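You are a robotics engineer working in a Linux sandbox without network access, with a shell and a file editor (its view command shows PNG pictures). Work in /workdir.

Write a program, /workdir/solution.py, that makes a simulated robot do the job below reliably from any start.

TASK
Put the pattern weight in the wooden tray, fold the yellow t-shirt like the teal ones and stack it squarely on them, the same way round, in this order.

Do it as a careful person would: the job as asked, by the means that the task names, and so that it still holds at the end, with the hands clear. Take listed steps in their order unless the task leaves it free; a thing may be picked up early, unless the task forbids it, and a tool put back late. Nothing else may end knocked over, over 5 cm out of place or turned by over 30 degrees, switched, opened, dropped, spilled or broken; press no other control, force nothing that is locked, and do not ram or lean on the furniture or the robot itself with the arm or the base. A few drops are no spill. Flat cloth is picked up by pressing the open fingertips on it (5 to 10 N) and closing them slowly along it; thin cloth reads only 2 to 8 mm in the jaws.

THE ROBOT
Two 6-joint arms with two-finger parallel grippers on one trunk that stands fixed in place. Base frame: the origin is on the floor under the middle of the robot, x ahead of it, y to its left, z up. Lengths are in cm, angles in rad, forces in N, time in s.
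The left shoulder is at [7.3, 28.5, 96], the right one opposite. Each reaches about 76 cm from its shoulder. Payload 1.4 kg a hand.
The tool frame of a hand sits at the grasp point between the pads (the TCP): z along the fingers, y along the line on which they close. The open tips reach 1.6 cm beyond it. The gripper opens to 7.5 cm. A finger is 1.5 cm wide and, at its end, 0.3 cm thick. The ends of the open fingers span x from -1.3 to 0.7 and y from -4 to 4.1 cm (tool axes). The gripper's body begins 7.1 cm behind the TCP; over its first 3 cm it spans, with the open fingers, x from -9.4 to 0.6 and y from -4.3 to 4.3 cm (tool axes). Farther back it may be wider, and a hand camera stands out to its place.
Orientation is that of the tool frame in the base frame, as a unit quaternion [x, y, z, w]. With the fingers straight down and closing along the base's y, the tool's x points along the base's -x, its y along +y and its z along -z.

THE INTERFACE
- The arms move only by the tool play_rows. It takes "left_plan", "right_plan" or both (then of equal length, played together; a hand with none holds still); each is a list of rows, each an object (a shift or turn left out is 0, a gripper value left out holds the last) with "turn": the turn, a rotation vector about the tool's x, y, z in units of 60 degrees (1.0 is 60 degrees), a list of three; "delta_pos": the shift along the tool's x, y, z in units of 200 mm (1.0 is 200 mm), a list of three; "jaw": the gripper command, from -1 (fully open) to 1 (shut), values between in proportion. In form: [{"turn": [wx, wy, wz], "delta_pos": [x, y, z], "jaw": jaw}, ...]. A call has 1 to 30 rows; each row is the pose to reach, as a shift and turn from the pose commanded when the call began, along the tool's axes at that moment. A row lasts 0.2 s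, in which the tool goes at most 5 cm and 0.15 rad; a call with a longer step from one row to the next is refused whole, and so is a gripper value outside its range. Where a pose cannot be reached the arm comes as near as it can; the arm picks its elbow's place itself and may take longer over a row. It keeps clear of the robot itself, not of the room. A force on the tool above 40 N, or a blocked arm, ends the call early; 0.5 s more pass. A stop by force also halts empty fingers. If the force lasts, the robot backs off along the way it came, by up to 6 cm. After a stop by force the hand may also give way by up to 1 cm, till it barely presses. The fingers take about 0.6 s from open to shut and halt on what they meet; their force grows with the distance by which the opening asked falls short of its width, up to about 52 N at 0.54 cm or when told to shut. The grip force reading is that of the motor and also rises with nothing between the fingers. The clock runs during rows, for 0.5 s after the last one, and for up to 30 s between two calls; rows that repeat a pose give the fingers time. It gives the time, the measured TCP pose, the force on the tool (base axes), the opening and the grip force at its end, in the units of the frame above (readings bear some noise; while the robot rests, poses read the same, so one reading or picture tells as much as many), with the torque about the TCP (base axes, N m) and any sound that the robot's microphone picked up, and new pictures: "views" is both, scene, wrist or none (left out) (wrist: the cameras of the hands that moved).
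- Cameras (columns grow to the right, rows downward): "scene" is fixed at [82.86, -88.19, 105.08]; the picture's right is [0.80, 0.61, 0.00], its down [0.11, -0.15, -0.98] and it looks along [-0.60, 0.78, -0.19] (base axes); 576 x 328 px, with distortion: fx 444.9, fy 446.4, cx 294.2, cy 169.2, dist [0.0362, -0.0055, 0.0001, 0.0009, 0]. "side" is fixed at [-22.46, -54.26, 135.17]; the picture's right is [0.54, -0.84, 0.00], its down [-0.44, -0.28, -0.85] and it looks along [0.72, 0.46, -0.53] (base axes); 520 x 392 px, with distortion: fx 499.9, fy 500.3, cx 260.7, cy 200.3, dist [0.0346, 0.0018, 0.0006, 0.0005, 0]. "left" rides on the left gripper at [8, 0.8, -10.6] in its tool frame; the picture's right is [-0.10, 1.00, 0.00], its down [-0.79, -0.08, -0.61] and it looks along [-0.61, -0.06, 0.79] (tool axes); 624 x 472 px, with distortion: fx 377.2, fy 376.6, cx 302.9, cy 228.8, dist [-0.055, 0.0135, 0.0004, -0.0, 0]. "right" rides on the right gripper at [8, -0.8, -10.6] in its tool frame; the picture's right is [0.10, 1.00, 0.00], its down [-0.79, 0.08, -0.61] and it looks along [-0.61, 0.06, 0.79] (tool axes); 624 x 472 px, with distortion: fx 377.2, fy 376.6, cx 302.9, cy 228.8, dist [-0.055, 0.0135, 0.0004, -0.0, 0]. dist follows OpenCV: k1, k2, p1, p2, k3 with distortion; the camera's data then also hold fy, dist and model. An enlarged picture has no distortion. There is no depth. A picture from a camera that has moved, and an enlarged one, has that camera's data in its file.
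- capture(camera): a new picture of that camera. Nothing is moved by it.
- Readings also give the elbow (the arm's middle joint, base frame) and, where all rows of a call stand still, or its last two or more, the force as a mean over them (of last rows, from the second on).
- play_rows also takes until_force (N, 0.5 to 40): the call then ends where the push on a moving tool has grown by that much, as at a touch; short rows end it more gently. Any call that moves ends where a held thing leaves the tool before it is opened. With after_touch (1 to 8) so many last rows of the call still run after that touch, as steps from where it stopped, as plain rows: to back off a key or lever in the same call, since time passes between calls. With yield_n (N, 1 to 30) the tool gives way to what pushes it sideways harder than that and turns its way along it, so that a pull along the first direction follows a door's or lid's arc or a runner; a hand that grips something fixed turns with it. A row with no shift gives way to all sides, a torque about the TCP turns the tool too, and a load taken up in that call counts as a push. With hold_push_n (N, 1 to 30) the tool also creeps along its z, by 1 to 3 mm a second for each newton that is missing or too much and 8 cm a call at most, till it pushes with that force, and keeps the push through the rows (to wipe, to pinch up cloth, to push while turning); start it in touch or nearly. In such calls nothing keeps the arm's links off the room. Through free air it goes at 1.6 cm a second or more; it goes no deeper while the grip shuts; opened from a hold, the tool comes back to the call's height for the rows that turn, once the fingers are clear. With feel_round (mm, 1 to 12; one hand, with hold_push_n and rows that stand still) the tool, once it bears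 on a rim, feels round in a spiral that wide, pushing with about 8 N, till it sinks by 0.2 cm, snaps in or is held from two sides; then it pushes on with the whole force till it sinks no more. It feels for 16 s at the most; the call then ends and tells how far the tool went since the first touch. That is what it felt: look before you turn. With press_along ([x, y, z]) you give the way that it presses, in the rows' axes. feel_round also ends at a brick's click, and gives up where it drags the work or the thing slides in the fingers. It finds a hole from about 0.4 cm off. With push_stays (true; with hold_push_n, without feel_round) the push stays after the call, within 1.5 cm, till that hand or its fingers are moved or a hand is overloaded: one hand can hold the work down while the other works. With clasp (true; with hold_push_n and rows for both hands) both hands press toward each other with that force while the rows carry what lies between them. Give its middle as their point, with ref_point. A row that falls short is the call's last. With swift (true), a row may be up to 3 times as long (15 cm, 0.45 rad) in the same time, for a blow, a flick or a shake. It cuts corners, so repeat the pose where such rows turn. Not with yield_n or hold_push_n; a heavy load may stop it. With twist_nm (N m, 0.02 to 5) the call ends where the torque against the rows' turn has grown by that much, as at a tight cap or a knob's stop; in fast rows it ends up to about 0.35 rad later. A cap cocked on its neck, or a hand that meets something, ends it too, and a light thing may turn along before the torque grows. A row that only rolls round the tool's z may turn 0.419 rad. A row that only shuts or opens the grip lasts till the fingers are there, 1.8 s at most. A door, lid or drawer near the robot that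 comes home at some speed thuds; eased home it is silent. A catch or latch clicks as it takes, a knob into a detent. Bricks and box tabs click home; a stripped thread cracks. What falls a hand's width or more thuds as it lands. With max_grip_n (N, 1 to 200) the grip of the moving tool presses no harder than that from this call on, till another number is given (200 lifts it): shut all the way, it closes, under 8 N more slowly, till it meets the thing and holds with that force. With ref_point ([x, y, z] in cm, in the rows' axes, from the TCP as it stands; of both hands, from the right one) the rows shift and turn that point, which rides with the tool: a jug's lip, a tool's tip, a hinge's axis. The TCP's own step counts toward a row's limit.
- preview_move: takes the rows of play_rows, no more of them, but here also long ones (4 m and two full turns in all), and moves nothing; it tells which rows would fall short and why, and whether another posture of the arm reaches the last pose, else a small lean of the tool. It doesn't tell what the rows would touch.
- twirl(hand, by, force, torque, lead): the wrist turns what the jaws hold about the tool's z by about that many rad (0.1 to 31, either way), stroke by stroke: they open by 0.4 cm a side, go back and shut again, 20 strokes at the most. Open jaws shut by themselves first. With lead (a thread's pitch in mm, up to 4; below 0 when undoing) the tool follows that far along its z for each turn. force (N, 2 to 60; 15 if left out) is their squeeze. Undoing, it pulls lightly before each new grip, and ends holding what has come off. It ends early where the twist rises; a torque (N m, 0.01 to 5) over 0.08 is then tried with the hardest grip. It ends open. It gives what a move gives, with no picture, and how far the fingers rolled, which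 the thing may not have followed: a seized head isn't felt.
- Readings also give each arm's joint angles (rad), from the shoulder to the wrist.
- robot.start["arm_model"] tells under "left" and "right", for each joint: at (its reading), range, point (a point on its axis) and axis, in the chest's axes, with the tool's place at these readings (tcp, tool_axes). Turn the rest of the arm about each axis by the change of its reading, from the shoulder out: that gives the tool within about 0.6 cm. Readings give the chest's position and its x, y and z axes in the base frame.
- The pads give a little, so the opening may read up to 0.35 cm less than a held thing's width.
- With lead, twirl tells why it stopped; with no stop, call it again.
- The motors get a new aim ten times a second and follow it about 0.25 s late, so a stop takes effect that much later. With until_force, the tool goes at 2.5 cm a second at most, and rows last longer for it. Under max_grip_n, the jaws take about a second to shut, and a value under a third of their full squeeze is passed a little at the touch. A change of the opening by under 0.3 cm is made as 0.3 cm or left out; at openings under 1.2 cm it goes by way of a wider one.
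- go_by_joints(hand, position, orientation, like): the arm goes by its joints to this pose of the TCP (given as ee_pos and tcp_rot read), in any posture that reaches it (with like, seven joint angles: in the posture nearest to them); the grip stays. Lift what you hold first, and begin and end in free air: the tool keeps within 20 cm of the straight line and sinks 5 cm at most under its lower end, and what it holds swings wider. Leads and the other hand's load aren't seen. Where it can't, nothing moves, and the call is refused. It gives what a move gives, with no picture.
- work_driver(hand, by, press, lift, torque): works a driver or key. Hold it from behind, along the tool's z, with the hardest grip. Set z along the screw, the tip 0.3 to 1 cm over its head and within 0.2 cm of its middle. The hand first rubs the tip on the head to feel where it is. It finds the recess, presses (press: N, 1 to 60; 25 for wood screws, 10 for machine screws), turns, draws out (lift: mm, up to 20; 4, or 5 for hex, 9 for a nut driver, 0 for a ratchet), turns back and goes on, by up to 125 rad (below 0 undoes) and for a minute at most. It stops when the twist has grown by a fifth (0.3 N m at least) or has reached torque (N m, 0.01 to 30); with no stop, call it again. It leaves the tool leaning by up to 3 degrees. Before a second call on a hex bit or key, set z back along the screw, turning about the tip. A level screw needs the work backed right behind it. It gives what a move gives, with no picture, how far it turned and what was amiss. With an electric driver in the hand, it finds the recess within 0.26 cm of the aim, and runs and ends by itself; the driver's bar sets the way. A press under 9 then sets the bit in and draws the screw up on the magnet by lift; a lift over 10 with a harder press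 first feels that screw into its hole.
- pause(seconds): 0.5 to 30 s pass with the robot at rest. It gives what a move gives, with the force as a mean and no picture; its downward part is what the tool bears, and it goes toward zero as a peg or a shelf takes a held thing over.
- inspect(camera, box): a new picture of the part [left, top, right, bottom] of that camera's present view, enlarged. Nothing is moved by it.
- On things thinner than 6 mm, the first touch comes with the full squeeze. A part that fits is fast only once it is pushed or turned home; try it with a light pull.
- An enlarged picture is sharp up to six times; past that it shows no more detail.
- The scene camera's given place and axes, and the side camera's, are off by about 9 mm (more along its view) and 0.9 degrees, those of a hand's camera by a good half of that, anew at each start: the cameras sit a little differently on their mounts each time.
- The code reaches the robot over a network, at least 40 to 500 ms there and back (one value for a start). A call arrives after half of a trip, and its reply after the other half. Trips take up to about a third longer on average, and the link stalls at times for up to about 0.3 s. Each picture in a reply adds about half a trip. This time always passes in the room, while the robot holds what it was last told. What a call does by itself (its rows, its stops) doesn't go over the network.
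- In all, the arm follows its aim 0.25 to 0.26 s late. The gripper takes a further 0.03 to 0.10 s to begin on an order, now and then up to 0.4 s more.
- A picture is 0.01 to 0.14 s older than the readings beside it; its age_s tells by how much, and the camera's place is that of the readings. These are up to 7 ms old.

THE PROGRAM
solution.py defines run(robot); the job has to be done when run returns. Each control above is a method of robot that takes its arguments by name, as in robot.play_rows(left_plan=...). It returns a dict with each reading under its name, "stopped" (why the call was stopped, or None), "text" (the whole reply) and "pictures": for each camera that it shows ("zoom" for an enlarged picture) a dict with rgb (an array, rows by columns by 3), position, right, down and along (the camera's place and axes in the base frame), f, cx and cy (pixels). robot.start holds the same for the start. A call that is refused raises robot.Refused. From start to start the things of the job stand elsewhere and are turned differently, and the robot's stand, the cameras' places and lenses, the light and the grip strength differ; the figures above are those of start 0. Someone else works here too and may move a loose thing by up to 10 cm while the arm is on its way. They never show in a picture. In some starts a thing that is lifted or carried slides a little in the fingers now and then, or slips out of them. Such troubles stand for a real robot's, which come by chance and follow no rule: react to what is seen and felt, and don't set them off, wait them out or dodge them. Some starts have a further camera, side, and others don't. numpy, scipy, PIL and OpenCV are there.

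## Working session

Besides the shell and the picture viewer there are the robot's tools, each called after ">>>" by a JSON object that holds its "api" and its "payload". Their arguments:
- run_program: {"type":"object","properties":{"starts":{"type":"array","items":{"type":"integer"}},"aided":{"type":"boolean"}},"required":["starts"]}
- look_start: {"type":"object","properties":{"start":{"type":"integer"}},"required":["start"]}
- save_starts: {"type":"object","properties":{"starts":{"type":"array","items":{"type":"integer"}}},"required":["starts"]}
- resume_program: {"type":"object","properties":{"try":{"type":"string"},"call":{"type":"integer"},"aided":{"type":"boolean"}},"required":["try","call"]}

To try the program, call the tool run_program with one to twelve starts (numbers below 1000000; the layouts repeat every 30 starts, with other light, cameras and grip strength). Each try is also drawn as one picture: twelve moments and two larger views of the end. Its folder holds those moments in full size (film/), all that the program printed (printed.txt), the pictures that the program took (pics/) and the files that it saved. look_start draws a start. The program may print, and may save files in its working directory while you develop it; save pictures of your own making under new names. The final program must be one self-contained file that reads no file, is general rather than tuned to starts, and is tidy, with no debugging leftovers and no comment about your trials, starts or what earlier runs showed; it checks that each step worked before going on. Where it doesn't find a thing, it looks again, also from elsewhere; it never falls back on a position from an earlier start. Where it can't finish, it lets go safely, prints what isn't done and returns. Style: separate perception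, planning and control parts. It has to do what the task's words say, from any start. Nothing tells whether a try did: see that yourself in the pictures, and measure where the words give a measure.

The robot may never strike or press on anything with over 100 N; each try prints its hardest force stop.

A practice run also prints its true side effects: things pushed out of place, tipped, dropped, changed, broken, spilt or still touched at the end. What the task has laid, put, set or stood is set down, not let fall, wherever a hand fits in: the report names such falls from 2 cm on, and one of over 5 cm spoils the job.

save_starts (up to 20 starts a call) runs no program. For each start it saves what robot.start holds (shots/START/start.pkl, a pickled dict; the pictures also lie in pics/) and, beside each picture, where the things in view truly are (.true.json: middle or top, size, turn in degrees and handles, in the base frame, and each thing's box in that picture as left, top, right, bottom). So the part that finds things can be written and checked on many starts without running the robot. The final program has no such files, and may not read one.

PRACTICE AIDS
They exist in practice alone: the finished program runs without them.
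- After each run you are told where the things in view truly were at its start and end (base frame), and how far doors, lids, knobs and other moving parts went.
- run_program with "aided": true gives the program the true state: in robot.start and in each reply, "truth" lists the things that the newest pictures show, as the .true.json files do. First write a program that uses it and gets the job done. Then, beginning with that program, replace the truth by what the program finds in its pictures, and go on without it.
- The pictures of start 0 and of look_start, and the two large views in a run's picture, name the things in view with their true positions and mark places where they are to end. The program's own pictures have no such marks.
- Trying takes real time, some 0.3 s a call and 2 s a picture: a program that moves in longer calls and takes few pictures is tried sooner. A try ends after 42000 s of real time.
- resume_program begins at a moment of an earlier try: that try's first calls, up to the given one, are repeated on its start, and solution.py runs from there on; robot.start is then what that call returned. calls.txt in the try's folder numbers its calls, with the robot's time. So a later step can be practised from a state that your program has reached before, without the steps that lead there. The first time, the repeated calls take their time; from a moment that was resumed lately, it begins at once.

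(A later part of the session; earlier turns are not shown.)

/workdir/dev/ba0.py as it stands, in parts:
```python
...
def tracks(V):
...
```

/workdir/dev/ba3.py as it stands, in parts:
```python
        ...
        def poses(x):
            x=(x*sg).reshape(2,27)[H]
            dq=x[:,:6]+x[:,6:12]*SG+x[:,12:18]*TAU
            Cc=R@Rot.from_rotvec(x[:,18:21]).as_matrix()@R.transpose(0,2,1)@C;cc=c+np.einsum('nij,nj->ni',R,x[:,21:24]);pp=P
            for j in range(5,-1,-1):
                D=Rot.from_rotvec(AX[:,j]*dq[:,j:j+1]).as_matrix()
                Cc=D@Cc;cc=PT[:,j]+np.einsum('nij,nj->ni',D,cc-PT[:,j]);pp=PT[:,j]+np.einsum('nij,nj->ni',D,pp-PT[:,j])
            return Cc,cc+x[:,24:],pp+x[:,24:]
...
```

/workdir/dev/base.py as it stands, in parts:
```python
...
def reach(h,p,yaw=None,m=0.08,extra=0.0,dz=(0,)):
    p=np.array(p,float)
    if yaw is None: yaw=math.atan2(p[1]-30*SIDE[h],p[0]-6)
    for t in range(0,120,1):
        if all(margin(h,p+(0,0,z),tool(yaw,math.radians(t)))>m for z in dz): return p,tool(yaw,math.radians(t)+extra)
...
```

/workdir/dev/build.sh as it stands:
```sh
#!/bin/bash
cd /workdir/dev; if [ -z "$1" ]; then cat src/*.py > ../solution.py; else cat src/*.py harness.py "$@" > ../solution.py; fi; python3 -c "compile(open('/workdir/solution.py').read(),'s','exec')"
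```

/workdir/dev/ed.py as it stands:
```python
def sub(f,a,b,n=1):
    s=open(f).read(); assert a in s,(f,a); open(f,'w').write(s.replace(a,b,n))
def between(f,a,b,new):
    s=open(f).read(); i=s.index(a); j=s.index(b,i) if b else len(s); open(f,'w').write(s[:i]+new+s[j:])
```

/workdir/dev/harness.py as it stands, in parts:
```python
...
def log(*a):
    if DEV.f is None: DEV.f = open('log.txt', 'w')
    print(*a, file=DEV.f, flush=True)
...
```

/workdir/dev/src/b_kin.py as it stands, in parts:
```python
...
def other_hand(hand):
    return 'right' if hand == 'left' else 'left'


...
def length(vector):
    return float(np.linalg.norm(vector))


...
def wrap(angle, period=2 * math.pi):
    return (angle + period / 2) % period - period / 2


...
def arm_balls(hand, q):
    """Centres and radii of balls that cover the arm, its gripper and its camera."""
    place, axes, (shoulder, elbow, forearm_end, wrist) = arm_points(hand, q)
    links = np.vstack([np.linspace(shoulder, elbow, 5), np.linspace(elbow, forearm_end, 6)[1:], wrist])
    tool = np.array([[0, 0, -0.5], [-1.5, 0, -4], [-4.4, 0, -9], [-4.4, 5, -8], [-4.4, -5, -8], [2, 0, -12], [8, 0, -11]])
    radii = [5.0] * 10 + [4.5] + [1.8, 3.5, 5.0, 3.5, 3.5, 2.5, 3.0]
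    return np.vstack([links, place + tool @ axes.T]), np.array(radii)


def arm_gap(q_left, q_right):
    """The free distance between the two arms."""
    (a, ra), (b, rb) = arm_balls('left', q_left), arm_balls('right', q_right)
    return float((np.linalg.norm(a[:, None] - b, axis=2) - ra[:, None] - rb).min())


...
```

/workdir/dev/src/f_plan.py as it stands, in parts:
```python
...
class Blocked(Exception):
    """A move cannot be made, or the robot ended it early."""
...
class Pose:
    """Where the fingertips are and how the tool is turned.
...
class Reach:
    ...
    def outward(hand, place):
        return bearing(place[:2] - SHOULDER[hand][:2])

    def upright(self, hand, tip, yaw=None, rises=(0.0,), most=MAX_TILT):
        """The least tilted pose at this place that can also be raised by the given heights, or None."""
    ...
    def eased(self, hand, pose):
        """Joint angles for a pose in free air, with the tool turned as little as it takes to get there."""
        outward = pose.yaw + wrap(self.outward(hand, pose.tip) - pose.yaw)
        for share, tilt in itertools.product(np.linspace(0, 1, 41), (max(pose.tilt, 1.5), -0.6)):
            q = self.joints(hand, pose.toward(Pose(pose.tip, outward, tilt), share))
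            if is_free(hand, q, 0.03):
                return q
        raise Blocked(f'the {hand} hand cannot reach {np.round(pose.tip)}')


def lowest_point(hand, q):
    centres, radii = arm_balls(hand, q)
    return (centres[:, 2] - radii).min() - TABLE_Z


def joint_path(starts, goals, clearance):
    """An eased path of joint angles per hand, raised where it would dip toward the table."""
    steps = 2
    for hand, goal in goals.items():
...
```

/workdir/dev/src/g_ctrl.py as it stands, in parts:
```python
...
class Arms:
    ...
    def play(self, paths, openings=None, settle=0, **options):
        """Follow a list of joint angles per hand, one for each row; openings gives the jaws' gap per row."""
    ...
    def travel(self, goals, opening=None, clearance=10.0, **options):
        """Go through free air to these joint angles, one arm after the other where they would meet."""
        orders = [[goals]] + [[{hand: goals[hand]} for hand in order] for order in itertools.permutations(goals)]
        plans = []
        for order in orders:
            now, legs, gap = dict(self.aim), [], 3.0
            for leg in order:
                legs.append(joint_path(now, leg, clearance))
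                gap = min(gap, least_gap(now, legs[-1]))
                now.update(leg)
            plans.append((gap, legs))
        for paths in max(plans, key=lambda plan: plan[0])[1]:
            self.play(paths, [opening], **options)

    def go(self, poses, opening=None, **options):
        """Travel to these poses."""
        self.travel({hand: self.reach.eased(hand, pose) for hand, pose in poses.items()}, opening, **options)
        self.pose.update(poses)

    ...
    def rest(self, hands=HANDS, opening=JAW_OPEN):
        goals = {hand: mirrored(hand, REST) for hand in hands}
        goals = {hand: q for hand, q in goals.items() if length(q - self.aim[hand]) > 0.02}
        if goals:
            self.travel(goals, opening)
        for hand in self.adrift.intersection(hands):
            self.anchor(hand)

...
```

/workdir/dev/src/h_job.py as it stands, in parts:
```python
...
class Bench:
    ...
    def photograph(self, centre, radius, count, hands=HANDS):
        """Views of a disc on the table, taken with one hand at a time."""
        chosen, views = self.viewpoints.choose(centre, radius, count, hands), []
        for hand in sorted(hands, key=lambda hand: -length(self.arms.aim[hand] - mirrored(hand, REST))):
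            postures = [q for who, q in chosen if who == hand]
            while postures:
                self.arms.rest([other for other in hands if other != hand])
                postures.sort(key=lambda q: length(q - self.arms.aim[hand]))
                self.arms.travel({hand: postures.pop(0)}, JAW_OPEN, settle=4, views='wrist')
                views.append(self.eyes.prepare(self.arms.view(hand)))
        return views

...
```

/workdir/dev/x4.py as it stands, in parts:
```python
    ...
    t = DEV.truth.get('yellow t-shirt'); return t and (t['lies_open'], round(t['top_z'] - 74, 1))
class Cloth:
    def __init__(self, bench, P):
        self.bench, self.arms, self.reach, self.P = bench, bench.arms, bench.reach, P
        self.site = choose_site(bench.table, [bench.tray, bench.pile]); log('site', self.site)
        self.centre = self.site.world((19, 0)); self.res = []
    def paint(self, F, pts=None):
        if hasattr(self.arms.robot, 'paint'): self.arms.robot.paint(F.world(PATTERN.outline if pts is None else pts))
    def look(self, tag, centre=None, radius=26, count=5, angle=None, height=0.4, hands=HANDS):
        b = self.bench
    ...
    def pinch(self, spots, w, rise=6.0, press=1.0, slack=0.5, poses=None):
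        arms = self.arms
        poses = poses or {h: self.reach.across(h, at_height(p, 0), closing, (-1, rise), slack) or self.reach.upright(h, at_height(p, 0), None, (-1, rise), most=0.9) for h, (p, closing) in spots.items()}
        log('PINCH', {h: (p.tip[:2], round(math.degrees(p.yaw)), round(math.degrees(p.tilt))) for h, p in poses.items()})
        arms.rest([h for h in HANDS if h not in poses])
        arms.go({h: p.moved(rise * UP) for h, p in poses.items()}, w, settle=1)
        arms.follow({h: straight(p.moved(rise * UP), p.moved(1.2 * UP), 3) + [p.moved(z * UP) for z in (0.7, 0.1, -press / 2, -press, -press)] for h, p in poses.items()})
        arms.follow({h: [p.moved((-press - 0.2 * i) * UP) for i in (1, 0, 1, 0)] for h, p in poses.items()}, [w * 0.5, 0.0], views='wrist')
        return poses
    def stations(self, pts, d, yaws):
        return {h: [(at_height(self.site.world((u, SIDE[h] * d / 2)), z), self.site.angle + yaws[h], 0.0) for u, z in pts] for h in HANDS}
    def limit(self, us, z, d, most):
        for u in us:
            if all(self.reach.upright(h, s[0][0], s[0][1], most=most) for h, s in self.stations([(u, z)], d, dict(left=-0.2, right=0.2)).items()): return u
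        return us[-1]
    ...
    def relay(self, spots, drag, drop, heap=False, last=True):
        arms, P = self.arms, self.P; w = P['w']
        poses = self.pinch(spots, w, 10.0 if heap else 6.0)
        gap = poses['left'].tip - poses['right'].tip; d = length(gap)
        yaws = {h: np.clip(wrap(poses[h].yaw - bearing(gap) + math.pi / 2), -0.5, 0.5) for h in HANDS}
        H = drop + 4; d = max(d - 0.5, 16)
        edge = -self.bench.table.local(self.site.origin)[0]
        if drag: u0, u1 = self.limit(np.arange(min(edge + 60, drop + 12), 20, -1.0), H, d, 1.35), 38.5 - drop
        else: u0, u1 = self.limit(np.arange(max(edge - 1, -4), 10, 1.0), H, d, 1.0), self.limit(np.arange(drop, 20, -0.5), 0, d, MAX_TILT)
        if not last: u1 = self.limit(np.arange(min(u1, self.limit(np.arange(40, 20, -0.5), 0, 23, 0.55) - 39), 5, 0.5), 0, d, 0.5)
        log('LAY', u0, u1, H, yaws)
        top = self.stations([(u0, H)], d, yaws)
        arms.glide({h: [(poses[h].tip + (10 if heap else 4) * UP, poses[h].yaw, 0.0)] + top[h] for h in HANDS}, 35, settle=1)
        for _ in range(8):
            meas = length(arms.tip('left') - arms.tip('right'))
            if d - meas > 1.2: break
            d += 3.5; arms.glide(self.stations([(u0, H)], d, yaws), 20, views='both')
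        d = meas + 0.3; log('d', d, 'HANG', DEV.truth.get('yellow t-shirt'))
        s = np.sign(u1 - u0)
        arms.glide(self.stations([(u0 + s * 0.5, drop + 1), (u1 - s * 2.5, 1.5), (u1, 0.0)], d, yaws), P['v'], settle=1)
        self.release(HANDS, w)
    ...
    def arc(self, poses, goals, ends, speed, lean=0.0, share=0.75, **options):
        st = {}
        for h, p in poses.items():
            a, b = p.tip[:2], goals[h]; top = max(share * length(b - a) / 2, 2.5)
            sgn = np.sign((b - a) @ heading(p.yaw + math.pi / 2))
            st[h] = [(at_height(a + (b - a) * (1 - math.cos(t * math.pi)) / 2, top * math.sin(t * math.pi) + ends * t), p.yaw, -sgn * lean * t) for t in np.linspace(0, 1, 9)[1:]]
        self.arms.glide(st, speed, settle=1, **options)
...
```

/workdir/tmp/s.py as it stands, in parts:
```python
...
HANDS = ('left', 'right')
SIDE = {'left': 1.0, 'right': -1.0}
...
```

```bash
cd /workdir/dev; python3 - <<'EOF'
from ed import *
sub('src/b_kin.py',"[-4.4, 5, -8], [-4.4, -5, -8], [2, 0, -12], [8, 0, -11]])","[-4.4, 2, -8], [-4.4, -2, -8], [2, 0, -12], [8, 0, -11]])")
sub('src/b_kin.py','''    """The free distance between the two arms."""
    (a, ra), (b, rb) = arm_balls('left', q_left), arm_balls('right', q_right)
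    return float((np.linalg.norm(a[:, None] - b, axis=2) - ra[:, None] - rb).min())''','''    """The distance between the two arms beyond what the robot itself keeps free."""
    (a, radii), (b, _) = arm_balls('left', q_left), arm_balls('right', q_right)
    radii[:11] = [7.0] * 9 + [8.3, 7.4]
    return float((np.linalg.norm(a[:, None] - b, axis=2) - radii[:, None] - radii).min())''')
sub('x4.py',"        log('PINCH',","""        if len(poses) == 2:
            for h in HANDS: poses[h].lean = SIDE[h] * splay(length(poses['left'].tip - poses['right'].tip))
        log('PINCH',""")
sub('x4.py',"class Cloth:","def splay(d): return float(np.clip((20.5 - d) / 42, 0, 0.35))\nclass Cloth:")
sub('x4.py',"self.site.angle + yaws[h], 0.0) for u, z in pts]","self.site.angle + yaws[h], SIDE[h] * splay(d)) for u, z in pts]")
sub('x4.py',"poses[h].yaw, 0.0)] + top[h]","poses[h].yaw, poses[h].lean)] + top[h]")
sub('x4.py',"p.yaw, -sgn * lean * t) for t","p.yaw, p.lean - sgn * lean * t) for t")
EOF
./build.sh x4.py; for kv in "0 6" "3 7" "6 9" "2 1"; do set -- $kv; echo "== $kv"; K=$1 timeout 500 python3 fake.py $2 2>&1 | tail -5; done
```

```text
== 0 6
0 a 25
[(0.26, 125), (0.26, 126)]
real 12
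6 290.20000000000016
== 3 7
3 b 25 1 1
[(0.26, 128), (0.26, 130), (0.26, 130), (0.26, 130)]
real 14
7 361.7999999999999
== 6 9
6 d 25 0.0 1
[(0.26, 121), (0.26, 127), (0.26, 127)]
real 13
9 305.0
== 2 1
    raise Blocked('the arms would meet')
<run_path>.Blocked: the arms would meet

real 14
1 305.9999999999997
```

```bash
cd /workdir/dev; tail -32 ../tmp/fake/log.txt | cut -c1-200 | head -30
```

```text
144 t293 +2.4 R13 chart/photograph/travel |r [49.3 -1.8 34.5] e[ 0.2 -0.1 -0.2] F[-1  0  0] w7.50 
145 t296 +3.0 R14 photograph/rest/travel |r [ 24.5 -29.7  24. ] e[-0.1  0.  -0. ] F[-1  0  0] w7.50 
146 t299 +3.4 R14 chart/photograph/travel |l [38.1  2.  33.8] e[ 0.  -0.1 -0.1] F[0 0 0] w7.50 
CHART ch08_strip call 146
LOOK strip (0.27, 7.0) area 675 score 0 Frame(origin=array([ 30.5, -13.3]), angle=np.float64(0.17453292519943295))
strip [ 0.1 38.4] Box(frame=Frame(origin=array([ 49.5, -10. ]), angle=np.float64(0.17047481408697007)), size=array([38. , 17.8]))
PINCH {'left': (array([65.5, -1. ]), -28, 45), 'right': (array([ 67.8, -13.1]), 10, 37)}
147 t302 +3.0 R14 pinch/go/travel |l [65.7 -1.   5.8] e[ 0.2 -0.  -0.2] F[0 0 0] w3.50 |r [ 67.8 -12.8   5.7] e[-0.   0.3 -0.3] F[-1  0  0] w3.50 g8 
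148 t305 +2.2 R14 half_over/pinch/follow |l [65.5 -0.9 -1.5] e[-0.1  0.1 -0.5] F[0 0 0] w3.50 |r [ 67.3 -12.8  -1.8] e[-0.4  0.3 -0.8] F[-1  0  0] w3.50 g8 
149 t306 +1.4 R14 half_over/pinch/follow |l [65.5 -0.9 -1.1] e[ 0.   0.1 -0.1] F[0 0 0] w0.40 |r [ 67.4 -12.8  -1.4] e[-0.3  0.3 -0.4] F[-1  0  0] w0.40 g8 
Traceback (most recent call last):
  File "/workdir/solution.py", line 1378, in devrun
    try: body(robot)
         ~~~~^^^^^^^
  File "/workdir/solution.py", line 1534, in body
    m = C.half_over(P['f'] == 'a')
  File "/workdir/solution.py", line 1487, in half_over
    self.arc(poses, goals, 1.3, 22)
    ~~~~~~~~^^^^^^^^^^^^^^^^^^^^^^^
  File "/workdir/solution.py", line 1469, in arc
    self.arms.glide(st, speed, settle=1, **options)
    ~~~~~~~~~~~~~~~^^^^^^^^^^^^^^^^^^^^^^^^^^^^^^^^
  File "/workdir/solution.py", line 1107, in glide
    self.follow(tracks, openings, **options)
    ~~~~~~~~~~~^^^^^^^^^^^^^^^^^^^^^^^^^^^^^
  File "/workdir/solution.py", line 1084, in follow
    self.play({hand: [self.reach.eased(hand, pose) for pose in track] for hand, track in tracks.items()}, openings, **options)
    ~~~~~~~~~^^^^^^^^^^^^^^^^^^^^^^^^^^^^^^^^^^^^^^^^^^^^^^^^^^^^^^^^^^^^^^^^^^^^^^^^^^^^^^^^^^^^^^^^^^^^^^^^^^^^^^^^^^^^^^^^^
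  File "/workdir/solution.py", line 1023, in play
    raise Blocked('the arms would meet')
```

```bash
cd /workdir/dev; python3 - <<'EOF'
from ed import *
sub('src/f_plan.py','''        raise Blocked(f'the {hand} hand cannot reach {np.round(pose.tip)}')
''','''        raise Blocked(f'the {hand} hand cannot reach {np.round(pose.tip)}')

    def together(self, poses):
        """Joint angles per hand; two hands are leant apart as far as their arms need."""
        for extra in np.arange(0, 0.5, 0.02):
            joints = {hand: self.eased(hand, Pose(pose.tip, pose.yaw, pose.tilt, pose.lean + SIDE[hand] * extra))
                      for hand, pose in poses.items()}
            if len(joints) == 1 or arm_gap(joints['left'], joints['right']) > 1.8:
                break
        return joints
''')
sub('src/g_ctrl.py',"self.travel({hand: self.reach.eased(hand, pose) for hand, pose in poses.items()}, opening, **options)","self.travel(self.reach.together(poses), opening, **options)")
sub('src/g_ctrl.py',"""        self.play({hand: [self.reach.eased(hand, pose) for pose in track] for hand, track in tracks.items()}, openings, **options)
""","""        rows = [self.reach.together(dict(zip(tracks, poses))) for poses in zip(*tracks.values())]
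        self.play({hand: [row[hand] for row in rows] for hand in tracks}, openings, **options)
""")
sub('x4.py',"""        if len(poses) == 2:
            for h in HANDS: poses[h].lean = SIDE[h] * splay(length(poses['left'].tip - poses['right'].tip))
""","")
sub('x4.py',"def splay(d): return float(np.clip((20.5 - d) / 42, 0, 0.35))\n","")
sub('x4.py',"SIDE[h] * splay(d))","0.0)")
EOF
grep -n "gap = dict(self.aim), \[\], 3.0" src/g_ctrl.py; sed -i 's/now, legs, gap = dict(self.aim), \[\], 3.0/now, legs, gap = dict(self.aim), [], 1.5/' src/g_ctrl.py
./build.sh x4.py; for kv in "2 1" "9 29" "0 6" "4 7" "11 9" "7 27" "10 18" "1 0"; do set -- $kv; echo "== $kv"; K=$1 timeout 500 python3 fake.py $2 2>&1 | tail -4; done
```

```text
116:            now, legs, gap = dict(self.aim), [], 3.0
== 2 1
2 a 25 1 1 1 0.7
[(0.27, 112), (0.27, 118), (0.27, 118), (0.27, 118)]
real 14
1 361.7999999999998
== 9 29
9 a 15 1 1 1 25.5
[(0.26, 127), (0.26, 129), (0.26, 128)]
real 14
29 326.8
== 0 6
0 a 25
[(0.26, 125), (0.26, 126)]
real 13
6 290.20000000000016
== 4 7
<run_path>.Blocked: the arms would meet

real 9
7 52.800000000000004
== 11 9
11 d 35 1 1 28.5
[(0.26, 121), (0.26, 127), (0.26, 127), (0.26, 127)]
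real 14
9 349.7999999999999
== 7 27
<run_path>.Blocked: the arms would meet

real 13
27 303.00000000000006
== 10 18
<run_path>.Blocked: the left hand cannot reach [18. -1. 75.]

real 9
18 63.800000000000026
== 1 0
<run_path>.Blocked: the left hand cannot reach [16. -1. 74.]

real 9
0 65.80000000000003
```

```bash
cd /workdir/dev; for kv in "4 7" "7 27" "1 0"; do set -- $kv; echo "== $kv"; K=$1 timeout 500 python3 fake.py $2 >/dev/null 2>&1; grep -v '^    \|^ *[~^]*$' ../tmp/fake/log.txt | tail -14 | cut -c1-190; done
```

```text
== 4 7
LOOK heap (0.26, 7.0) area 284 score 0 None
PINCH {'left': (array([30.1,  9.9]), -126, 0), 'right': (array([46.6, -2.1]), 54, 7)}
20 t49 +2.8 R11 pinch/go/travel |l [29.9 10.   9.6] e[-0.2  0.2 -0.4] F[0 1 0] w4.00 |r [46.4 -2.   9.8] e[-0.2  0.1 -0.2] F[0 1 0] w4.00 g2 
21 t51 +2.2 R11 relay/pinch/follow |l [29.8 10.1 -1.4] e[-0.3  0.3 -0.4] F[0 1 0] w4.00 |r [46.4 -2.1 -1.5] e[-0.3  0.  -0.5] F[0 1 0] w4.00 g2 
22 t53 +1.4 R11 relay/pinch/follow |l [29.9 10.1 -1. ] e[-0.2  0.2 -0. ] F[0 1 0] w0.40 |r [46.4 -2.1 -1.2] e[-0.3  0.  -0.2] F[0 1 0] w0.40 g2 
LAY 43.75099000033155 0.0 41.5 {'left': np.float64(-0.5), 'right': np.float64(-4.440892098500626e-16)}
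Traceback (most recent call last):
  File "/workdir/solution.py", line 1388, in devrun
  File "/workdir/solution.py", line 1531, in body
  File "/workdir/solution.py", line 1441, in relay
  File "/workdir/solution.py", line 1117, in glide
  File "/workdir/solution.py", line 1094, in follow
  File "/workdir/solution.py", line 1032, in play
<run_path>.Blocked: the arms would meet
== 7 27
134 t294 +3.0 R13 photograph/rest/travel |r [ 24.6 -29.8  24.4] e[-0.3  0.1 -0.1] F[ 0  1 -1] w7.50 
135 t298 +3.8 R13 chart/photograph/travel |l [58.3 15.1 24.8] e[ 0.1  0.1 -0.1] F[0 1 0] w7.50 
136 t303 +4.8 R13 chart/photograph/travel |l [55.9  7.6 24.7] e[-0.  -0.1 -0.2] F[0 1 0] w7.50 
CHART ch08_half call 136
LOOK half (0.26, 7.0) area 330 score 0 Frame(origin=array([34.8,  4.5]), angle=np.float64(0.0))
Traceback (most recent call last):
  File "/workdir/solution.py", line 1388, in devrun
  File "/workdir/solution.py", line 1543, in body
  File "/workdir/solution.py", line 1500, in pile
  File "/workdir/solution.py", line 1208, in chart
  File "/workdir/solution.py", line 1203, in photograph
  File "/workdir/solution.py", line 1084, in travel
  File "/workdir/solution.py", line 1032, in play
<run_path>.Blocked: the arms would meet
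== 1 0
28 t62 +1.2 R9 relay/glide/follow |l [54.9  1.8 41.7] e[-0.   0.1  0.2] F[1 1 0] w0.40 |r [ 61.4 -34.9  41.2] e[ 0.1 -0.1 -0.3] F[-1  0  0] w0.40 g20 
29 t63 +1.2 R9 relay/glide/follow |l [54.6  3.5 41.7] e[0.  0.1 0.2] F[1 1 0] w0.40 |r [ 61.7 -36.6  41.2] e[ 0.1 -0.1 -0.3] F[-1  0  0] w0.40 g23 
30 t65 +1.2 R10 relay/glide/follow |l [54.3  5.2 41.7] e[-0.   0.1  0.2] F[1 1 0] w0.40 |r [ 62.  -38.4  41.3] e[ 0.1 -0.1 -0.2] F[-1  0  0] w0.40 g26 
31 t66 +1.2 R10 relay/glide/follow |l [54.   6.9 41.7] e[-0.   0.1  0.2] F[1 1 0] w0.40 |r [ 62.3 -40.1  41.2] e[ 0.1 -0.2 -0.3] F[-1  0  0] w0.40 g29 
d 44.557475969029056 HANG {'name': 'yellow t-shirt', 'centre': [52.6, -12.9, 76.4], 'corners': [[45.4, -6.8, 74.2], [46.2, -20.1, 78.0], [62.2, -22.2, 74.4], [57.8, -1.8, 74.2]], 'top_z': 81
Traceback (most recent call last):
  File "/workdir/solution.py", line 1388, in devrun
  File "/workdir/solution.py", line 1531, in body
  File "/workdir/solution.py", line 1448, in relay
  File "/workdir/solution.py", line 1117, in glide
  File "/workdir/solution.py", line 1093, in follow
  File "/workdir/solution.py", line 814, in together
  File "/workdir/solution.py", line 809, in eased
<run_path>.Blocked: the left hand cannot reach [16. -1. 74.]
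```

```bash
cd /workdir/dev; python3 - <<'EOF'
from ed import *
sub('src/h_job.py',"self.arms.rest([other for other in hands if other != hand])","self.arms.rest([other_hand(hand)])")
sub('x4.py',"""        poses = self.pinch(spots, w, 10.0 if heap else 6.0)
""","""        if heap: spots = {h: (p, self.reach.outward(h, p) + math.pi / 2 + np.clip(wrap(c + math.pi / 2 - self.reach.outward(h, p), math.pi), -0.5, 0.5)) for h, (p, c) in spots.items()}
        poses = self.pinch(spots, w, 10.0 if heap else 6.0)
""")
sub('x4.py',"""        if not last: u1 = self.limit(np.arange(min(u1, self.limit(np.arange(40, 20, -0.5), 0, 23, 0.55) - 39), 5, 0.5), 0, d, 0.5)
""","")
sub('x4.py',"""        s = np.sign(u1 - u0)
""","""        if not last: u1 = self.limit(np.arange(min(u1, self.limit(np.arange(40, 20, -0.5), 0, 23, 0.55) - 39), 8, 0.5), 0, d, 0.3)
        s = np.sign(u1 - u0)
""")
sub('x4.py',"for _ in range(8):\n            meas","for _ in range(1 if hasattr(arms.robot, 'paint') else 8):\n            meas")
sub('x4.py',"def limit(self, us, z, d, most):\n        for u in us:\n            if all(self.reach.upright(h, s[0][0], s[0][1], most=most) for h, s in self.stations([(u, z)], d, dict(left=-0.2, right=0.2)).items()): return u","def limit(self, us, z, d, most):\n        for u in us:\n            if all(self.reach.upright(h, s[0][0], s[0][1], most=most) for y in (0.2, 0.0) for h, s in self.stations([(u, z)], d, dict(left=-y, right=y)).items()): return u")
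EOF
./build.sh x4.py; for kv in "4 7" "7 27" "10 18" "1 0" "5 28"; do set -- $kv; echo "== $kv"; K=$1 timeout 500 python3 fake.py $2 2>&1 | tail -4; done
```

```text
== 4 7
4 b 45 1 1 0.5
[(0.26, 128), (0.26, 129), (0.26, 129), (0.26, 129)]
real 14
7 328.80000000000007
== 7 27
ValueError: min() iterable argument is empty

real 14
27 291.80000000000007
== 10 18
<run_path>.Blocked: the left hand cannot reach [ 18. -14.  74.]

real 9
18 55.2
== 1 0
<run_path>.Blocked: the left hand cannot reach [ 18. -14.  74.]

real 10
0 57.0
== 5 28
<run_path>.Blocked: the left hand cannot reach [ 18. -13.  74.]

real 10
28 55.6
```

>>> {"api": "run_program", "payload": {"starts": [6,7,10,11,14,15,16,19,21,24,25,26], "aided": true}}

```text
start 6: the program ran to its end; ended at 79 s after 26 calls; force stops 0; side effects: none; picture: runs/014_start6/film.png
truly, at the start (base frame, cm): pattern weight middle [48.9, -9.1, 75.8], turned -154.0 degrees; wooden tray top [50.0, 32.5, 74.5], turned 90.0 degrees; yellow t-shirt middle [55.1, 7.0, 76.4], its own corners (two of the hem, then the upper outer ends) [[53.2, 9.0, 74.2], [48.6, 13.2, 74.3], [50.7, 14.2, 74.4], [61.0, 2.8, 74.1]], the middle of its top edge [54.9, 18.9, 74.2], 26% lying open; folded teal t-shirt middle [51.3, -36.9, 77.0], turned -126.0 degrees; folded teal t-shirt middle [51.4, -36.5, 75.0], turned -129.0 degrees; wooden tray middle [50.0, 32.5, 75.1], turned -90.0 degrees
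truly, at the end (base frame, cm): pattern weight middle [48.9, -9.1, 75.8], turned -154.0 degrees; wooden tray top [50.0, 32.5, 74.5], turned 90.0 degrees; yellow t-shirt middle [36.7, 1.6, 75.0], its own corners (two of the hem, then the upper outer ends) [[49.5, -12.4, 74.8], [53.3, 4.0, 74.4], [38.4, 11.6, 74.1], [35.6, -10.6, 75.3]], the middle of its top edge [26.6, 10.4, 76.1], 60% lying open; wooden tray middle [50.0, 32.5, 75.1], turned -90.0 degrees; folded teal t-shirt middle [51.3, -36.9, 77.0], turned -126.0 degrees; folded teal t-shirt middle [51.4, -36.5, 75.0], turned -129.0 degrees
0 a 25
                                      ~~~~~~~~~~~~~~~~~~~~~^^^^^^^^^^^^^^^^^^^^^^^^^^^^^^^^^^^^^^^^^^^^^^^^^^
TypeError: Robot.__getattr__.<locals>.call() takes 0 positional arguments but 1 was given

real 397

start 7: the program ran to its end; ended at 73 s after 26 calls; force stops 0; side effects: none; picture: runs/014_start7/film.png
truly, at the start (base frame, cm): pattern weight middle [27.9, -25.6, 75.8], turned -132.0 degrees; wooden tray top [35.0, 27.5, 74.5], turned 90.0 degrees; yellow t-shirt middle [35.6, -0.3, 76.4], its own corners (two of the hem, then the upper outer ends) [[33.2, 1.1, 74.2], [27.7, 3.8, 74.3], [29.3, 5.3, 74.4], [42.5, -2.6, 74.1]], the middle of its top edge [32.0, 11.1, 74.2], 26% lying open; wooden tray middle [35.0, 27.5, 75.1], turned -90.0 degrees; folded teal t-shirt middle [37.3, -49.0, 77.0], turned -53.0 degrees; folded teal t-shirt middle [37.2, -48.8, 75.0], turned -56.0 degrees
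truly, at the end (base frame, cm): pattern weight middle [27.9, -25.6, 75.8], turned -132.0 degrees; wooden tray top [35.0, 27.5, 74.5], turned 90.0 degrees; yellow t-shirt middle [34.4, 1.4, 75.6], its own corners (two of the hem, then the upper outer ends) [[48.1, -6.2, 74.2], [49.9, 3.4, 74.8], [36.2, 10.9, 74.5], [34.1, -10.2, 75.7]], the middle of its top edge [28.8, 11.4, 74.5], 33% lying open; wooden tray middle [35.0, 27.5, 75.1], turned -90.0 degrees; folded teal t-shirt middle [37.2, -48.8, 75.0], turned -56.0 degrees; folded teal t-shirt middle [37.3, -49.0, 77.0], turned -53.0 degrees
1 a 45 1 1
                                      ~~~~~~~~~~~~~~~~~~~~~^^^^^^^^^^^^^^^^^^^^^^^^^^^^^^^^^^^^^^^^^^^^^^^^^^
TypeError: Robot.__getattr__.<locals>.call() takes 0 positional arguments but 1 was given

real 325

start 10: the program ran to its end; ended at 76 s after 26 calls; force stops 0; side effects: none; picture: runs/014_start10/film.png
truly, at the start (base frame, cm): pattern weight middle [37.5, -26.8, 75.8], turned -6.0 degrees; wooden tray top [35.0, 27.5, 74.5], turned 90.0 degrees; yellow t-shirt middle [40.2, -7.5, 76.4], its own corners (two of the hem, then the upper outer ends) [[39.0, -5.0, 74.2], [36.1, 0.4, 74.3], [38.3, 0.8, 74.4], [44.4, -13.3, 74.1]], the middle of its top edge [43.8, 3.9, 74.2], 26% lying open; wooden tray middle [35.0, 27.5, 75.1], turned -90.0 degrees; folded teal t-shirt middle [37.8, -44.9, 77.0], turned -73.0 degrees; folded teal t-shirt middle [38.1, -43.8, 75.0], turned -76.0 degrees
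truly, at the end (base frame, cm): pattern weight middle [37.5, -26.8, 75.8], turned -6.0 degrees; wooden tray top [35.0, 27.5, 74.5], turned 90.0 degrees; yellow t-shirt middle [36.2, -1.1, 74.9], its own corners (two of the hem, then the upper outer ends) [[41.6, -15.2, 74.2], [54.9, 0.3, 74.4], [33.8, 11.7, 74.1], [29.9, -12.5, 75.2]], the middle of its top edge [25.8, 10.0, 75.7], 65% lying open; wooden tray middle [35.0, 27.5, 75.1], turned -90.0 degrees; folded teal t-shirt middle [37.8, -44.9, 77.0], turned -73.0 degrees; folded teal t-shirt middle [38.1, -43.8, 75.0], turned -76.0 degrees
2 a 25 1 1 1 0.7
                                      ~~~~~~~~~~~~~~~~~~~~~^^^^^^^^^^^^^^^^^^^^^^^^^^^^^^^^^^^^^^^^^^^^^^^^^^
TypeError: Robot.__getattr__.<locals>.call() takes 0 positional arguments but 1 was given

real 387

start 11: the program ran to its end; ended at 77 s after 27 calls; force stops 0; side effects: none; picture: runs/014_start11/film.png
truly, at the start (base frame, cm): pattern weight middle [48.1, -22.6, 75.8], turned -79.0 degrees; wooden tray top [50.0, 22.5, 74.5], turned 90.0 degrees; yellow t-shirt middle [46.4, -7.7, 76.4], its own corners (two of the hem, then the upper outer ends) [[45.1, -5.2, 74.2], [41.8, 0.0, 74.3], [44.1, 0.5, 74.4], [51.0, -13.2, 74.1]], the middle of its top edge [49.4, 3.9, 74.2], 26% lying open; wooden tray middle [50.0, 22.5, 75.1], turned -90.0 degrees; folded teal t-shirt middle [49.6, -43.9, 77.0], turned -91.0 degrees; folded teal t-shirt middle [50.2, -43.4, 75.0], turned -94.0 degrees
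truly, at the end (base frame, cm): pattern weight middle [48.1, -22.6, 75.8], turned -79.0 degrees; wooden tray top [50.0, 22.5, 74.5], turned 90.0 degrees; yellow t-shirt middle [33.5, -4.5, 71.7], its own corners (two of the hem, then the upper outer ends) [[42.9, -19.3, 74.2], [48.2, 0.4, 74.7], [35.3, 5.2, 74.1], [28.4, -17.4, 59.0]], the middle of its top edge [27.4, 4.9, 61.7], 52% lying open; wooden tray middle [50.0, 22.5, 75.1], turned -90.0 degrees; folded teal t-shirt middle [49.6, -43.9, 77.0], turned -91.0 degrees; folded teal t-shirt middle [50.2, -43.4, 75.0], turned -94.0 degrees
3 b 25 1 1
                                      ~~~~~~~~~~~~~~~~~~~~~^^^^^^^^^^^^^^^^^^^^^^^^^^^^^^^^^^^^^^^^^^^^^^^^^^
TypeError: Robot.__getattr__.<locals>.call() takes 0 positional arguments but 1 was given

real 378

start 14: the program ran to its end; ended at 75 s after 27 calls; force stops 0; side effects: none; picture: runs/014_start14/film.png
truly, at the start (base frame, cm): pattern weight middle [52.7, -23.7, 75.8], turned 32.0 degrees; wooden tray top [50.0, 22.5, 74.5], turned 90.0 degrees; yellow t-shirt middle [49.8, -4.9, 76.4], its own corners (two of the hem, then the upper outer ends) [[48.6, -2.4, 74.2], [45.3, 2.9, 74.3], [47.5, 3.3, 74.4], [54.4, -10.4, 74.1]], the middle of its top edge [52.9, 6.7, 74.2], 26% lying open; wooden tray middle [50.0, 22.5, 75.1], turned -90.0 degrees; folded teal t-shirt middle [49.0, -45.0, 77.0], turned -61.0 degrees; folded teal t-shirt middle [49.1, -44.3, 75.0], turned -63.0 degrees
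truly, at the end (base frame, cm): pattern weight middle [52.7, -23.7, 75.8], turned 32.0 degrees; wooden tray top [50.0, 22.5, 74.5], turned 90.0 degrees; yellow t-shirt middle [35.8, -6.1, 74.4], its own corners (two of the hem, then the upper outer ends) [[41.1, -18.5, 74.2], [54.5, -4.0, 74.3], [40.7, 2.6, 74.1], [29.2, -17.6, 75.0]], the middle of its top edge [24.9, 3.6, 73.5], 58% lying open; wooden tray middle [50.0, 22.5, 75.1], turned -90.0 degrees; folded teal t-shirt middle [49.0, -45.0, 77.0], turned -61.0 degrees; folded teal t-shirt middle [49.1, -44.3, 75.0], turned -63.0 degrees
4 b 45 1 1 0.5
                                      ~~~~~~~~~~~~~~~~~~~~~^^^^^^^^^^^^^^^^^^^^^^^^^^^^^^^^^^^^^^^^^^^^^^^^^^
TypeError: Robot.__getattr__.<locals>.call() takes 0 positional arguments but 1 was given

real 325

start 15: the program ran to its end; ended at 71 s after 25 calls; force stops 0; side effects: none; picture: runs/014_start15/film.png
truly, at the start (base frame, cm): pattern weight middle [37.9, -25.5, 75.8], turned 90.0 degrees; wooden tray top [45.0, 22.5, 74.5], turned 90.0 degrees; yellow t-shirt middle [41.9, -11.3, 76.4], its own corners (two of the hem, then the upper outer ends) [[40.0, -9.3, 74.2], [35.3, -5.3, 74.3], [37.3, -4.2, 74.4], [47.9, -15.2, 74.1]], the middle of its top edge [41.4, 0.7, 74.2], 27% lying open; wooden tray middle [45.0, 22.5, 75.1], turned -90.0 degrees; folded teal t-shirt middle [46.2, -53.2, 77.0], turned -60.0 degrees; folded teal t-shirt middle [46.2, -52.5, 75.0], turned -62.0 degrees
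truly, at the end (base frame, cm): pattern weight middle [37.9, -25.5, 75.8], turned 90.0 degrees; wooden tray top [45.0, 22.5, 74.5], turned 90.0 degrees; yellow t-shirt middle [35.2, -7.8, 75.4], its own corners (two of the hem, then the upper outer ends) [[46.1, -18.0, 74.1], [50.7, 0.8, 74.2], [40.5, 0.8, 75.1], [32.0, -21.3, 74.9]], the middle of its top edge [26.6, 0.1, 76.2], 47% lying open; wooden tray middle [45.0, 22.5, 75.1], turned -90.0 degrees; folded teal t-shirt middle [46.2, -52.5, 75.0], turned -62.0 degrees; folded teal t-shirt middle [46.2, -53.2, 77.0], turned -60.0 degrees
5 b 15 4.0 1
                                      ~~~~~~~~~~~~~~~~~~~~~^^^^^^^^^^^^^^^^^^^^^^^^^^^^^^^^^^^^^^^^^^^^^^^^^^
TypeError: Robot.__getattr__.<locals>.call() takes 0 positional arguments but 1 was given

real 412

start 16: the program ran to its end; ended at 80 s after 27 calls; force stops 0; side effects: none; picture: runs/014_start16/film.png
truly, at the start (base frame, cm): pattern weight middle [35.1, -23.3, 75.8], turned -11.0 degrees; wooden tray top [50.0, 27.5, 74.5], turned 90.0 degrees; yellow t-shirt middle [46.1, -3.0, 76.4], its own corners (two of the hem, then the upper outer ends) [[44.3, -0.9, 74.2], [39.9, 3.4, 74.3], [41.9, 4.3, 74.4], [51.9, -7.3, 74.1]], the middle of its top edge [46.2, 9.0, 74.2], 26% lying open; wooden tray middle [50.0, 27.5, 75.1], turned -90.0 degrees
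truly, at the end (base frame, cm): pattern weight middle [35.1, -23.3, 75.8], turned -11.0 degrees; wooden tray top [50.0, 27.5, 74.5], turned 90.0 degrees; yellow t-shirt middle [35.7, -1.6, 72.8], its own corners (two of the hem, then the upper outer ends) [[40.1, -13.2, 74.2], [55.3, -2.0, 74.8], [40.5, 17.2, 74.1], [25.9, -12.2, 59.7]], the middle of its top edge [27.1, 9.4, 66.4], 64% lying open; wooden tray middle [50.0, 27.5, 75.1], turned -90.0 degrees
6 d 25 0.0 1
                                      ~~~~~~~~~~~~~~~~~~~~~^^^^^^^^^^^^^^^^^^^^^^^^^^^^^^^^^^^^^^^^^^^^^^^^^^
TypeError: Robot.__getattr__.<locals>.call() takes 0 positional arguments but 1 was given

real 355

start 19: the program ran to its end; ended at 76 s after 25 calls; force stops 0; side effects: ct tee is still touched; picture: runs/014_start19/film.png
truly, at the start (base frame, cm): pattern weight middle [58.0, -25.7, 75.8], turned 80.0 degrees; wooden tray top [40.0, 22.5, 74.5], turned 90.0 degrees; yellow t-shirt middle [45.9, -5.0, 76.4], its own corners (two of the hem, then the upper outer ends) [[44.5, -2.6, 74.2], [41.1, 2.6, 74.3], [43.4, 3.1, 74.4], [50.5, -10.5, 74.1]], the middle of its top edge [48.6, 6.7, 74.2], 26% lying open; wooden tray middle [40.0, 22.5, 75.1], turned -90.0 degrees; folded teal t-shirt middle [49.5, -50.2, 77.0], turned -85.0 degrees; folded teal t-shirt middle [50.0, -49.5, 75.0], turned -88.0 degrees
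truly, at the end (base frame, cm): pattern weight middle [58.0, -25.7, 75.8], turned 80.0 degrees; wooden tray top [40.0, 22.5, 74.5], turned 90.0 degrees; yellow t-shirt middle [35.5, -6.3, 74.9], its own corners (two of the hem, then the upper outer ends) [[48.3, -18.0, 74.2], [53.3, 4.2, 74.6], [36.5, 6.0, 74.1], [32.1, -19.9, 74.2]], the middle of its top edge [27.0, -1.5, 75.1], 59% lying open; wooden tray middle [40.0, 22.5, 75.1], turned -90.0 degrees; folded teal t-shirt middle [50.0, -49.5, 75.0], turned -88.0 degrees; folded teal t-shirt middle [49.5, -50.2, 77.0], turned -85.0 degrees
7 d 45 0.6 1 4.0
                    ~~~~~^^^^^^^^^^^^^^^^^^^^^
  File "solution.py", line 1063, in send
    raise Blocked(self.reply['stopped'] or 'a pose is out of reach')
<run_path>.Blocked: a pose is out of reach

real 336

start 21: the program ran to its end; ended at 82 s after 27 calls; force stops 0; side effects: none; picture: runs/014_start21/film.png
truly, at the start (base frame, cm): pattern weight middle [31.0, -17.0, 75.8], turned 32.0 degrees; wooden tray top [45.0, 27.5, 74.5], turned 90.0 degrees; yellow t-shirt middle [48.7, 0.9, 76.4], its own corners (two of the hem, then the upper outer ends) [[47.1, 3.1, 74.2], [43.0, 7.8, 74.3], [45.2, 8.6, 74.4], [54.1, -3.9, 74.1]], the middle of its top edge [49.9, 12.8, 74.2], 26% lying open; wooden tray middle [45.0, 27.5, 75.1], turned -90.0 degrees; folded teal t-shirt middle [47.7, -47.8, 77.0], turned -97.0 degrees
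truly, at the end (base frame, cm): pattern weight middle [31.0, -17.0, 75.8], turned 32.0 degrees; wooden tray top [45.0, 27.5, 74.5], turned 90.0 degrees; yellow t-shirt middle [37.4, 1.3, 75.0], its own corners (two of the hem, then the upper outer ends) [[45.9, -14.1, 74.2], [56.2, 0.7, 74.2], [41.5, 14.7, 74.1], [31.6, -11.0, 74.5]], the middle of its top edge [26.9, 10.9, 77.2], 65% lying open; wooden tray middle [45.0, 27.5, 75.1], turned -90.0 degrees; folded teal t-shirt middle [47.7, -47.8, 77.0], turned -97.0 degrees; folded teal t-shirt middle [48.2, -47.4, 75.0], turned -99.0 degrees
8 d 25 1 1 0.6 5.0
                                      ~~~~~~~~~~~~~~~~~~~~~^^^^^^^^^^^^^^^^^^^^^^^^^^^^^^^^^^^^^^^^^^^^^^^^^^
TypeError: Robot.__getattr__.<locals>.call() takes 0 positional arguments but 1 was given

real 400

start 24: the program ran to its end; ended at 79 s after 25 calls; force stops 0; side effects: ct tee is still touched; picture: runs/014_start24/film.png
truly, at the start (base frame, cm): pattern weight middle [42.3, -24.1, 75.8], turned -41.0 degrees; wooden tray top [40.0, 22.5, 74.5], turned 90.0 degrees; yellow t-shirt middle [43.2, -4.5, 76.4], its own corners (two of the hem, then the upper outer ends) [[40.9, -2.8, 74.2], [35.6, 0.3, 74.3], [37.4, 1.8, 74.4], [49.8, -7.4, 74.1]], the middle of its top edge [40.6, 7.2, 74.2], 26% lying open; wooden tray middle [40.0, 22.5, 75.1], turned -90.0 degrees; folded teal t-shirt middle [45.9, -51.3, 77.0], turned -67.0 degrees; folded teal t-shirt middle [46.2, -50.2, 75.0], turned -70.0 degrees
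truly, at the end (base frame, cm): pattern weight middle [42.3, -24.1, 75.8], turned -41.0 degrees; wooden tray top [40.0, 22.5, 74.5], turned 90.0 degrees; yellow t-shirt middle [39.3, -9.2, 74.9], its own corners (two of the hem, then the upper outer ends) [[47.4, -19.1, 74.3], [61.9, -3.7, 74.2], [42.1, 6.4, 74.1], [33.5, -22.4, 75.1]], the middle of its top edge [27.0, -1.3, 74.5], 66% lying open; wooden tray middle [40.0, 22.5, 75.1], turned -90.0 degrees; folded teal t-shirt middle [46.2, -50.2, 75.0], turned -70.0 degrees; folded teal t-shirt middle [45.9, -51.3, 77.0], turned -67.0 degrees
9 a 15 1 1 1 25.5
                    ~~~~~^^^^^^^^^^^^^^^^^^^^^
  File "solution.py", line 1063, in send
    raise Blocked(self.reply['stopped'] or 'a pose is out of reach')
<run_path>.Blocked: a pose is out of reach

real 369

start 25: the program ran to its end; ended at 77 s after 25 calls; force stops 0; side effects: ct tee is still touched; picture: runs/014_start25/film.png
truly, at the start (base frame, cm): pattern weight middle [36.4, -32.6, 75.8], turned -33.0 degrees; wooden tray top [45.0, 22.5, 74.5], turned 90.0 degrees; yellow t-shirt middle [53.9, -4.4, 76.4], its own corners (two of the hem, then the upper outer ends) [[52.1, -2.3, 74.2], [47.7, 1.9, 74.3], [49.7, 2.9, 74.4], [59.7, -8.7, 74.1]], the middle of its top edge [54.0, 7.6, 74.2], 26% lying open; wooden tray middle [45.0, 22.5, 75.1], turned -90.0 degrees
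truly, at the end (base frame, cm): pattern weight middle [36.4, -32.6, 75.8], turned -33.0 degrees; wooden tray top [45.0, 22.5, 74.5], turned 90.0 degrees; yellow t-shirt middle [38.3, -10.6, 75.0], its own corners (two of the hem, then the upper outer ends) [[45.3, -21.6, 74.2], [53.9, -6.0, 74.1], [39.9, 4.6, 74.3], [31.8, -22.7, 74.8]], the middle of its top edge [27.1, -1.2, 74.8], 62% lying open; wooden tray middle [45.0, 22.5, 75.1], turned -90.0 degrees; folded teal t-shirt middle [57.6, -52.5, 75.0], turned -93.0 degrees; folded teal t-shirt middle [57.0, -53.0, 77.0], turned -91.0 degrees
10 b 35 5.0 4.0
                    ~~~~~^^^^^^^^^^^^^^^^^^^^^
  File "solution.py", line 1063, in send
    raise Blocked(self.reply['stopped'] or 'a pose is out of reach')
<run_path>.Blocked: a pose is out of reach

real 300

start 26: the program ran to its end; ended at 75 s after 25 calls; force stops 0; side effects: ct tee is still touched; picture: runs/014_start26/film.png
truly, at the start (base frame, cm): pattern weight middle [37.7, -26.0, 75.8], turned -145.0 degrees; wooden tray top [50.0, 22.5, 74.5], turned 90.0 degrees; yellow t-shirt middle [51.4, -0.3, 76.4], its own corners (two of the hem, then the upper outer ends) [[50.1, 2.2, 74.2], [46.8, 7.4, 74.3], [49.0, 7.9, 74.4], [56.1, -5.8, 74.1]], the middle of its top edge [54.3, 11.4, 74.2], 26% lying open; wooden tray middle [50.0, 22.5, 75.1], turned -90.0 degrees; folded teal t-shirt middle [54.3, -52.5, 77.0], turned -78.0 degrees; folded teal t-shirt middle [54.7, -51.6, 75.0], turned -80.0 degrees
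truly, at the end (base frame, cm): pattern weight middle [37.7, -26.0, 75.8], turned -145.0 degrees; wooden tray top [50.0, 22.5, 74.5], turned 90.0 degrees; yellow t-shirt middle [35.2, -6.1, 74.5], its own corners (two of the hem, then the upper outer ends) [[42.7, -19.3, 74.6], [53.8, -6.9, 74.2], [39.3, 9.7, 74.1], [27.8, -17.9, 74.5]], the middle of its top edge [25.3, 3.9, 73.9], 68% lying open; wooden tray middle [50.0, 22.5, 75.1], turned -90.0 degrees
11 d 35 1 1 28.5
                    ~~~~~^^^^^^^^^^^^^^^^^^^^^
  File "solution.py", line 1063, in send
    raise Blocked(self.reply['stopped'] or 'a pose is out of reach')
<run_path>.Blocked: a pose is out of reach

real 292
```

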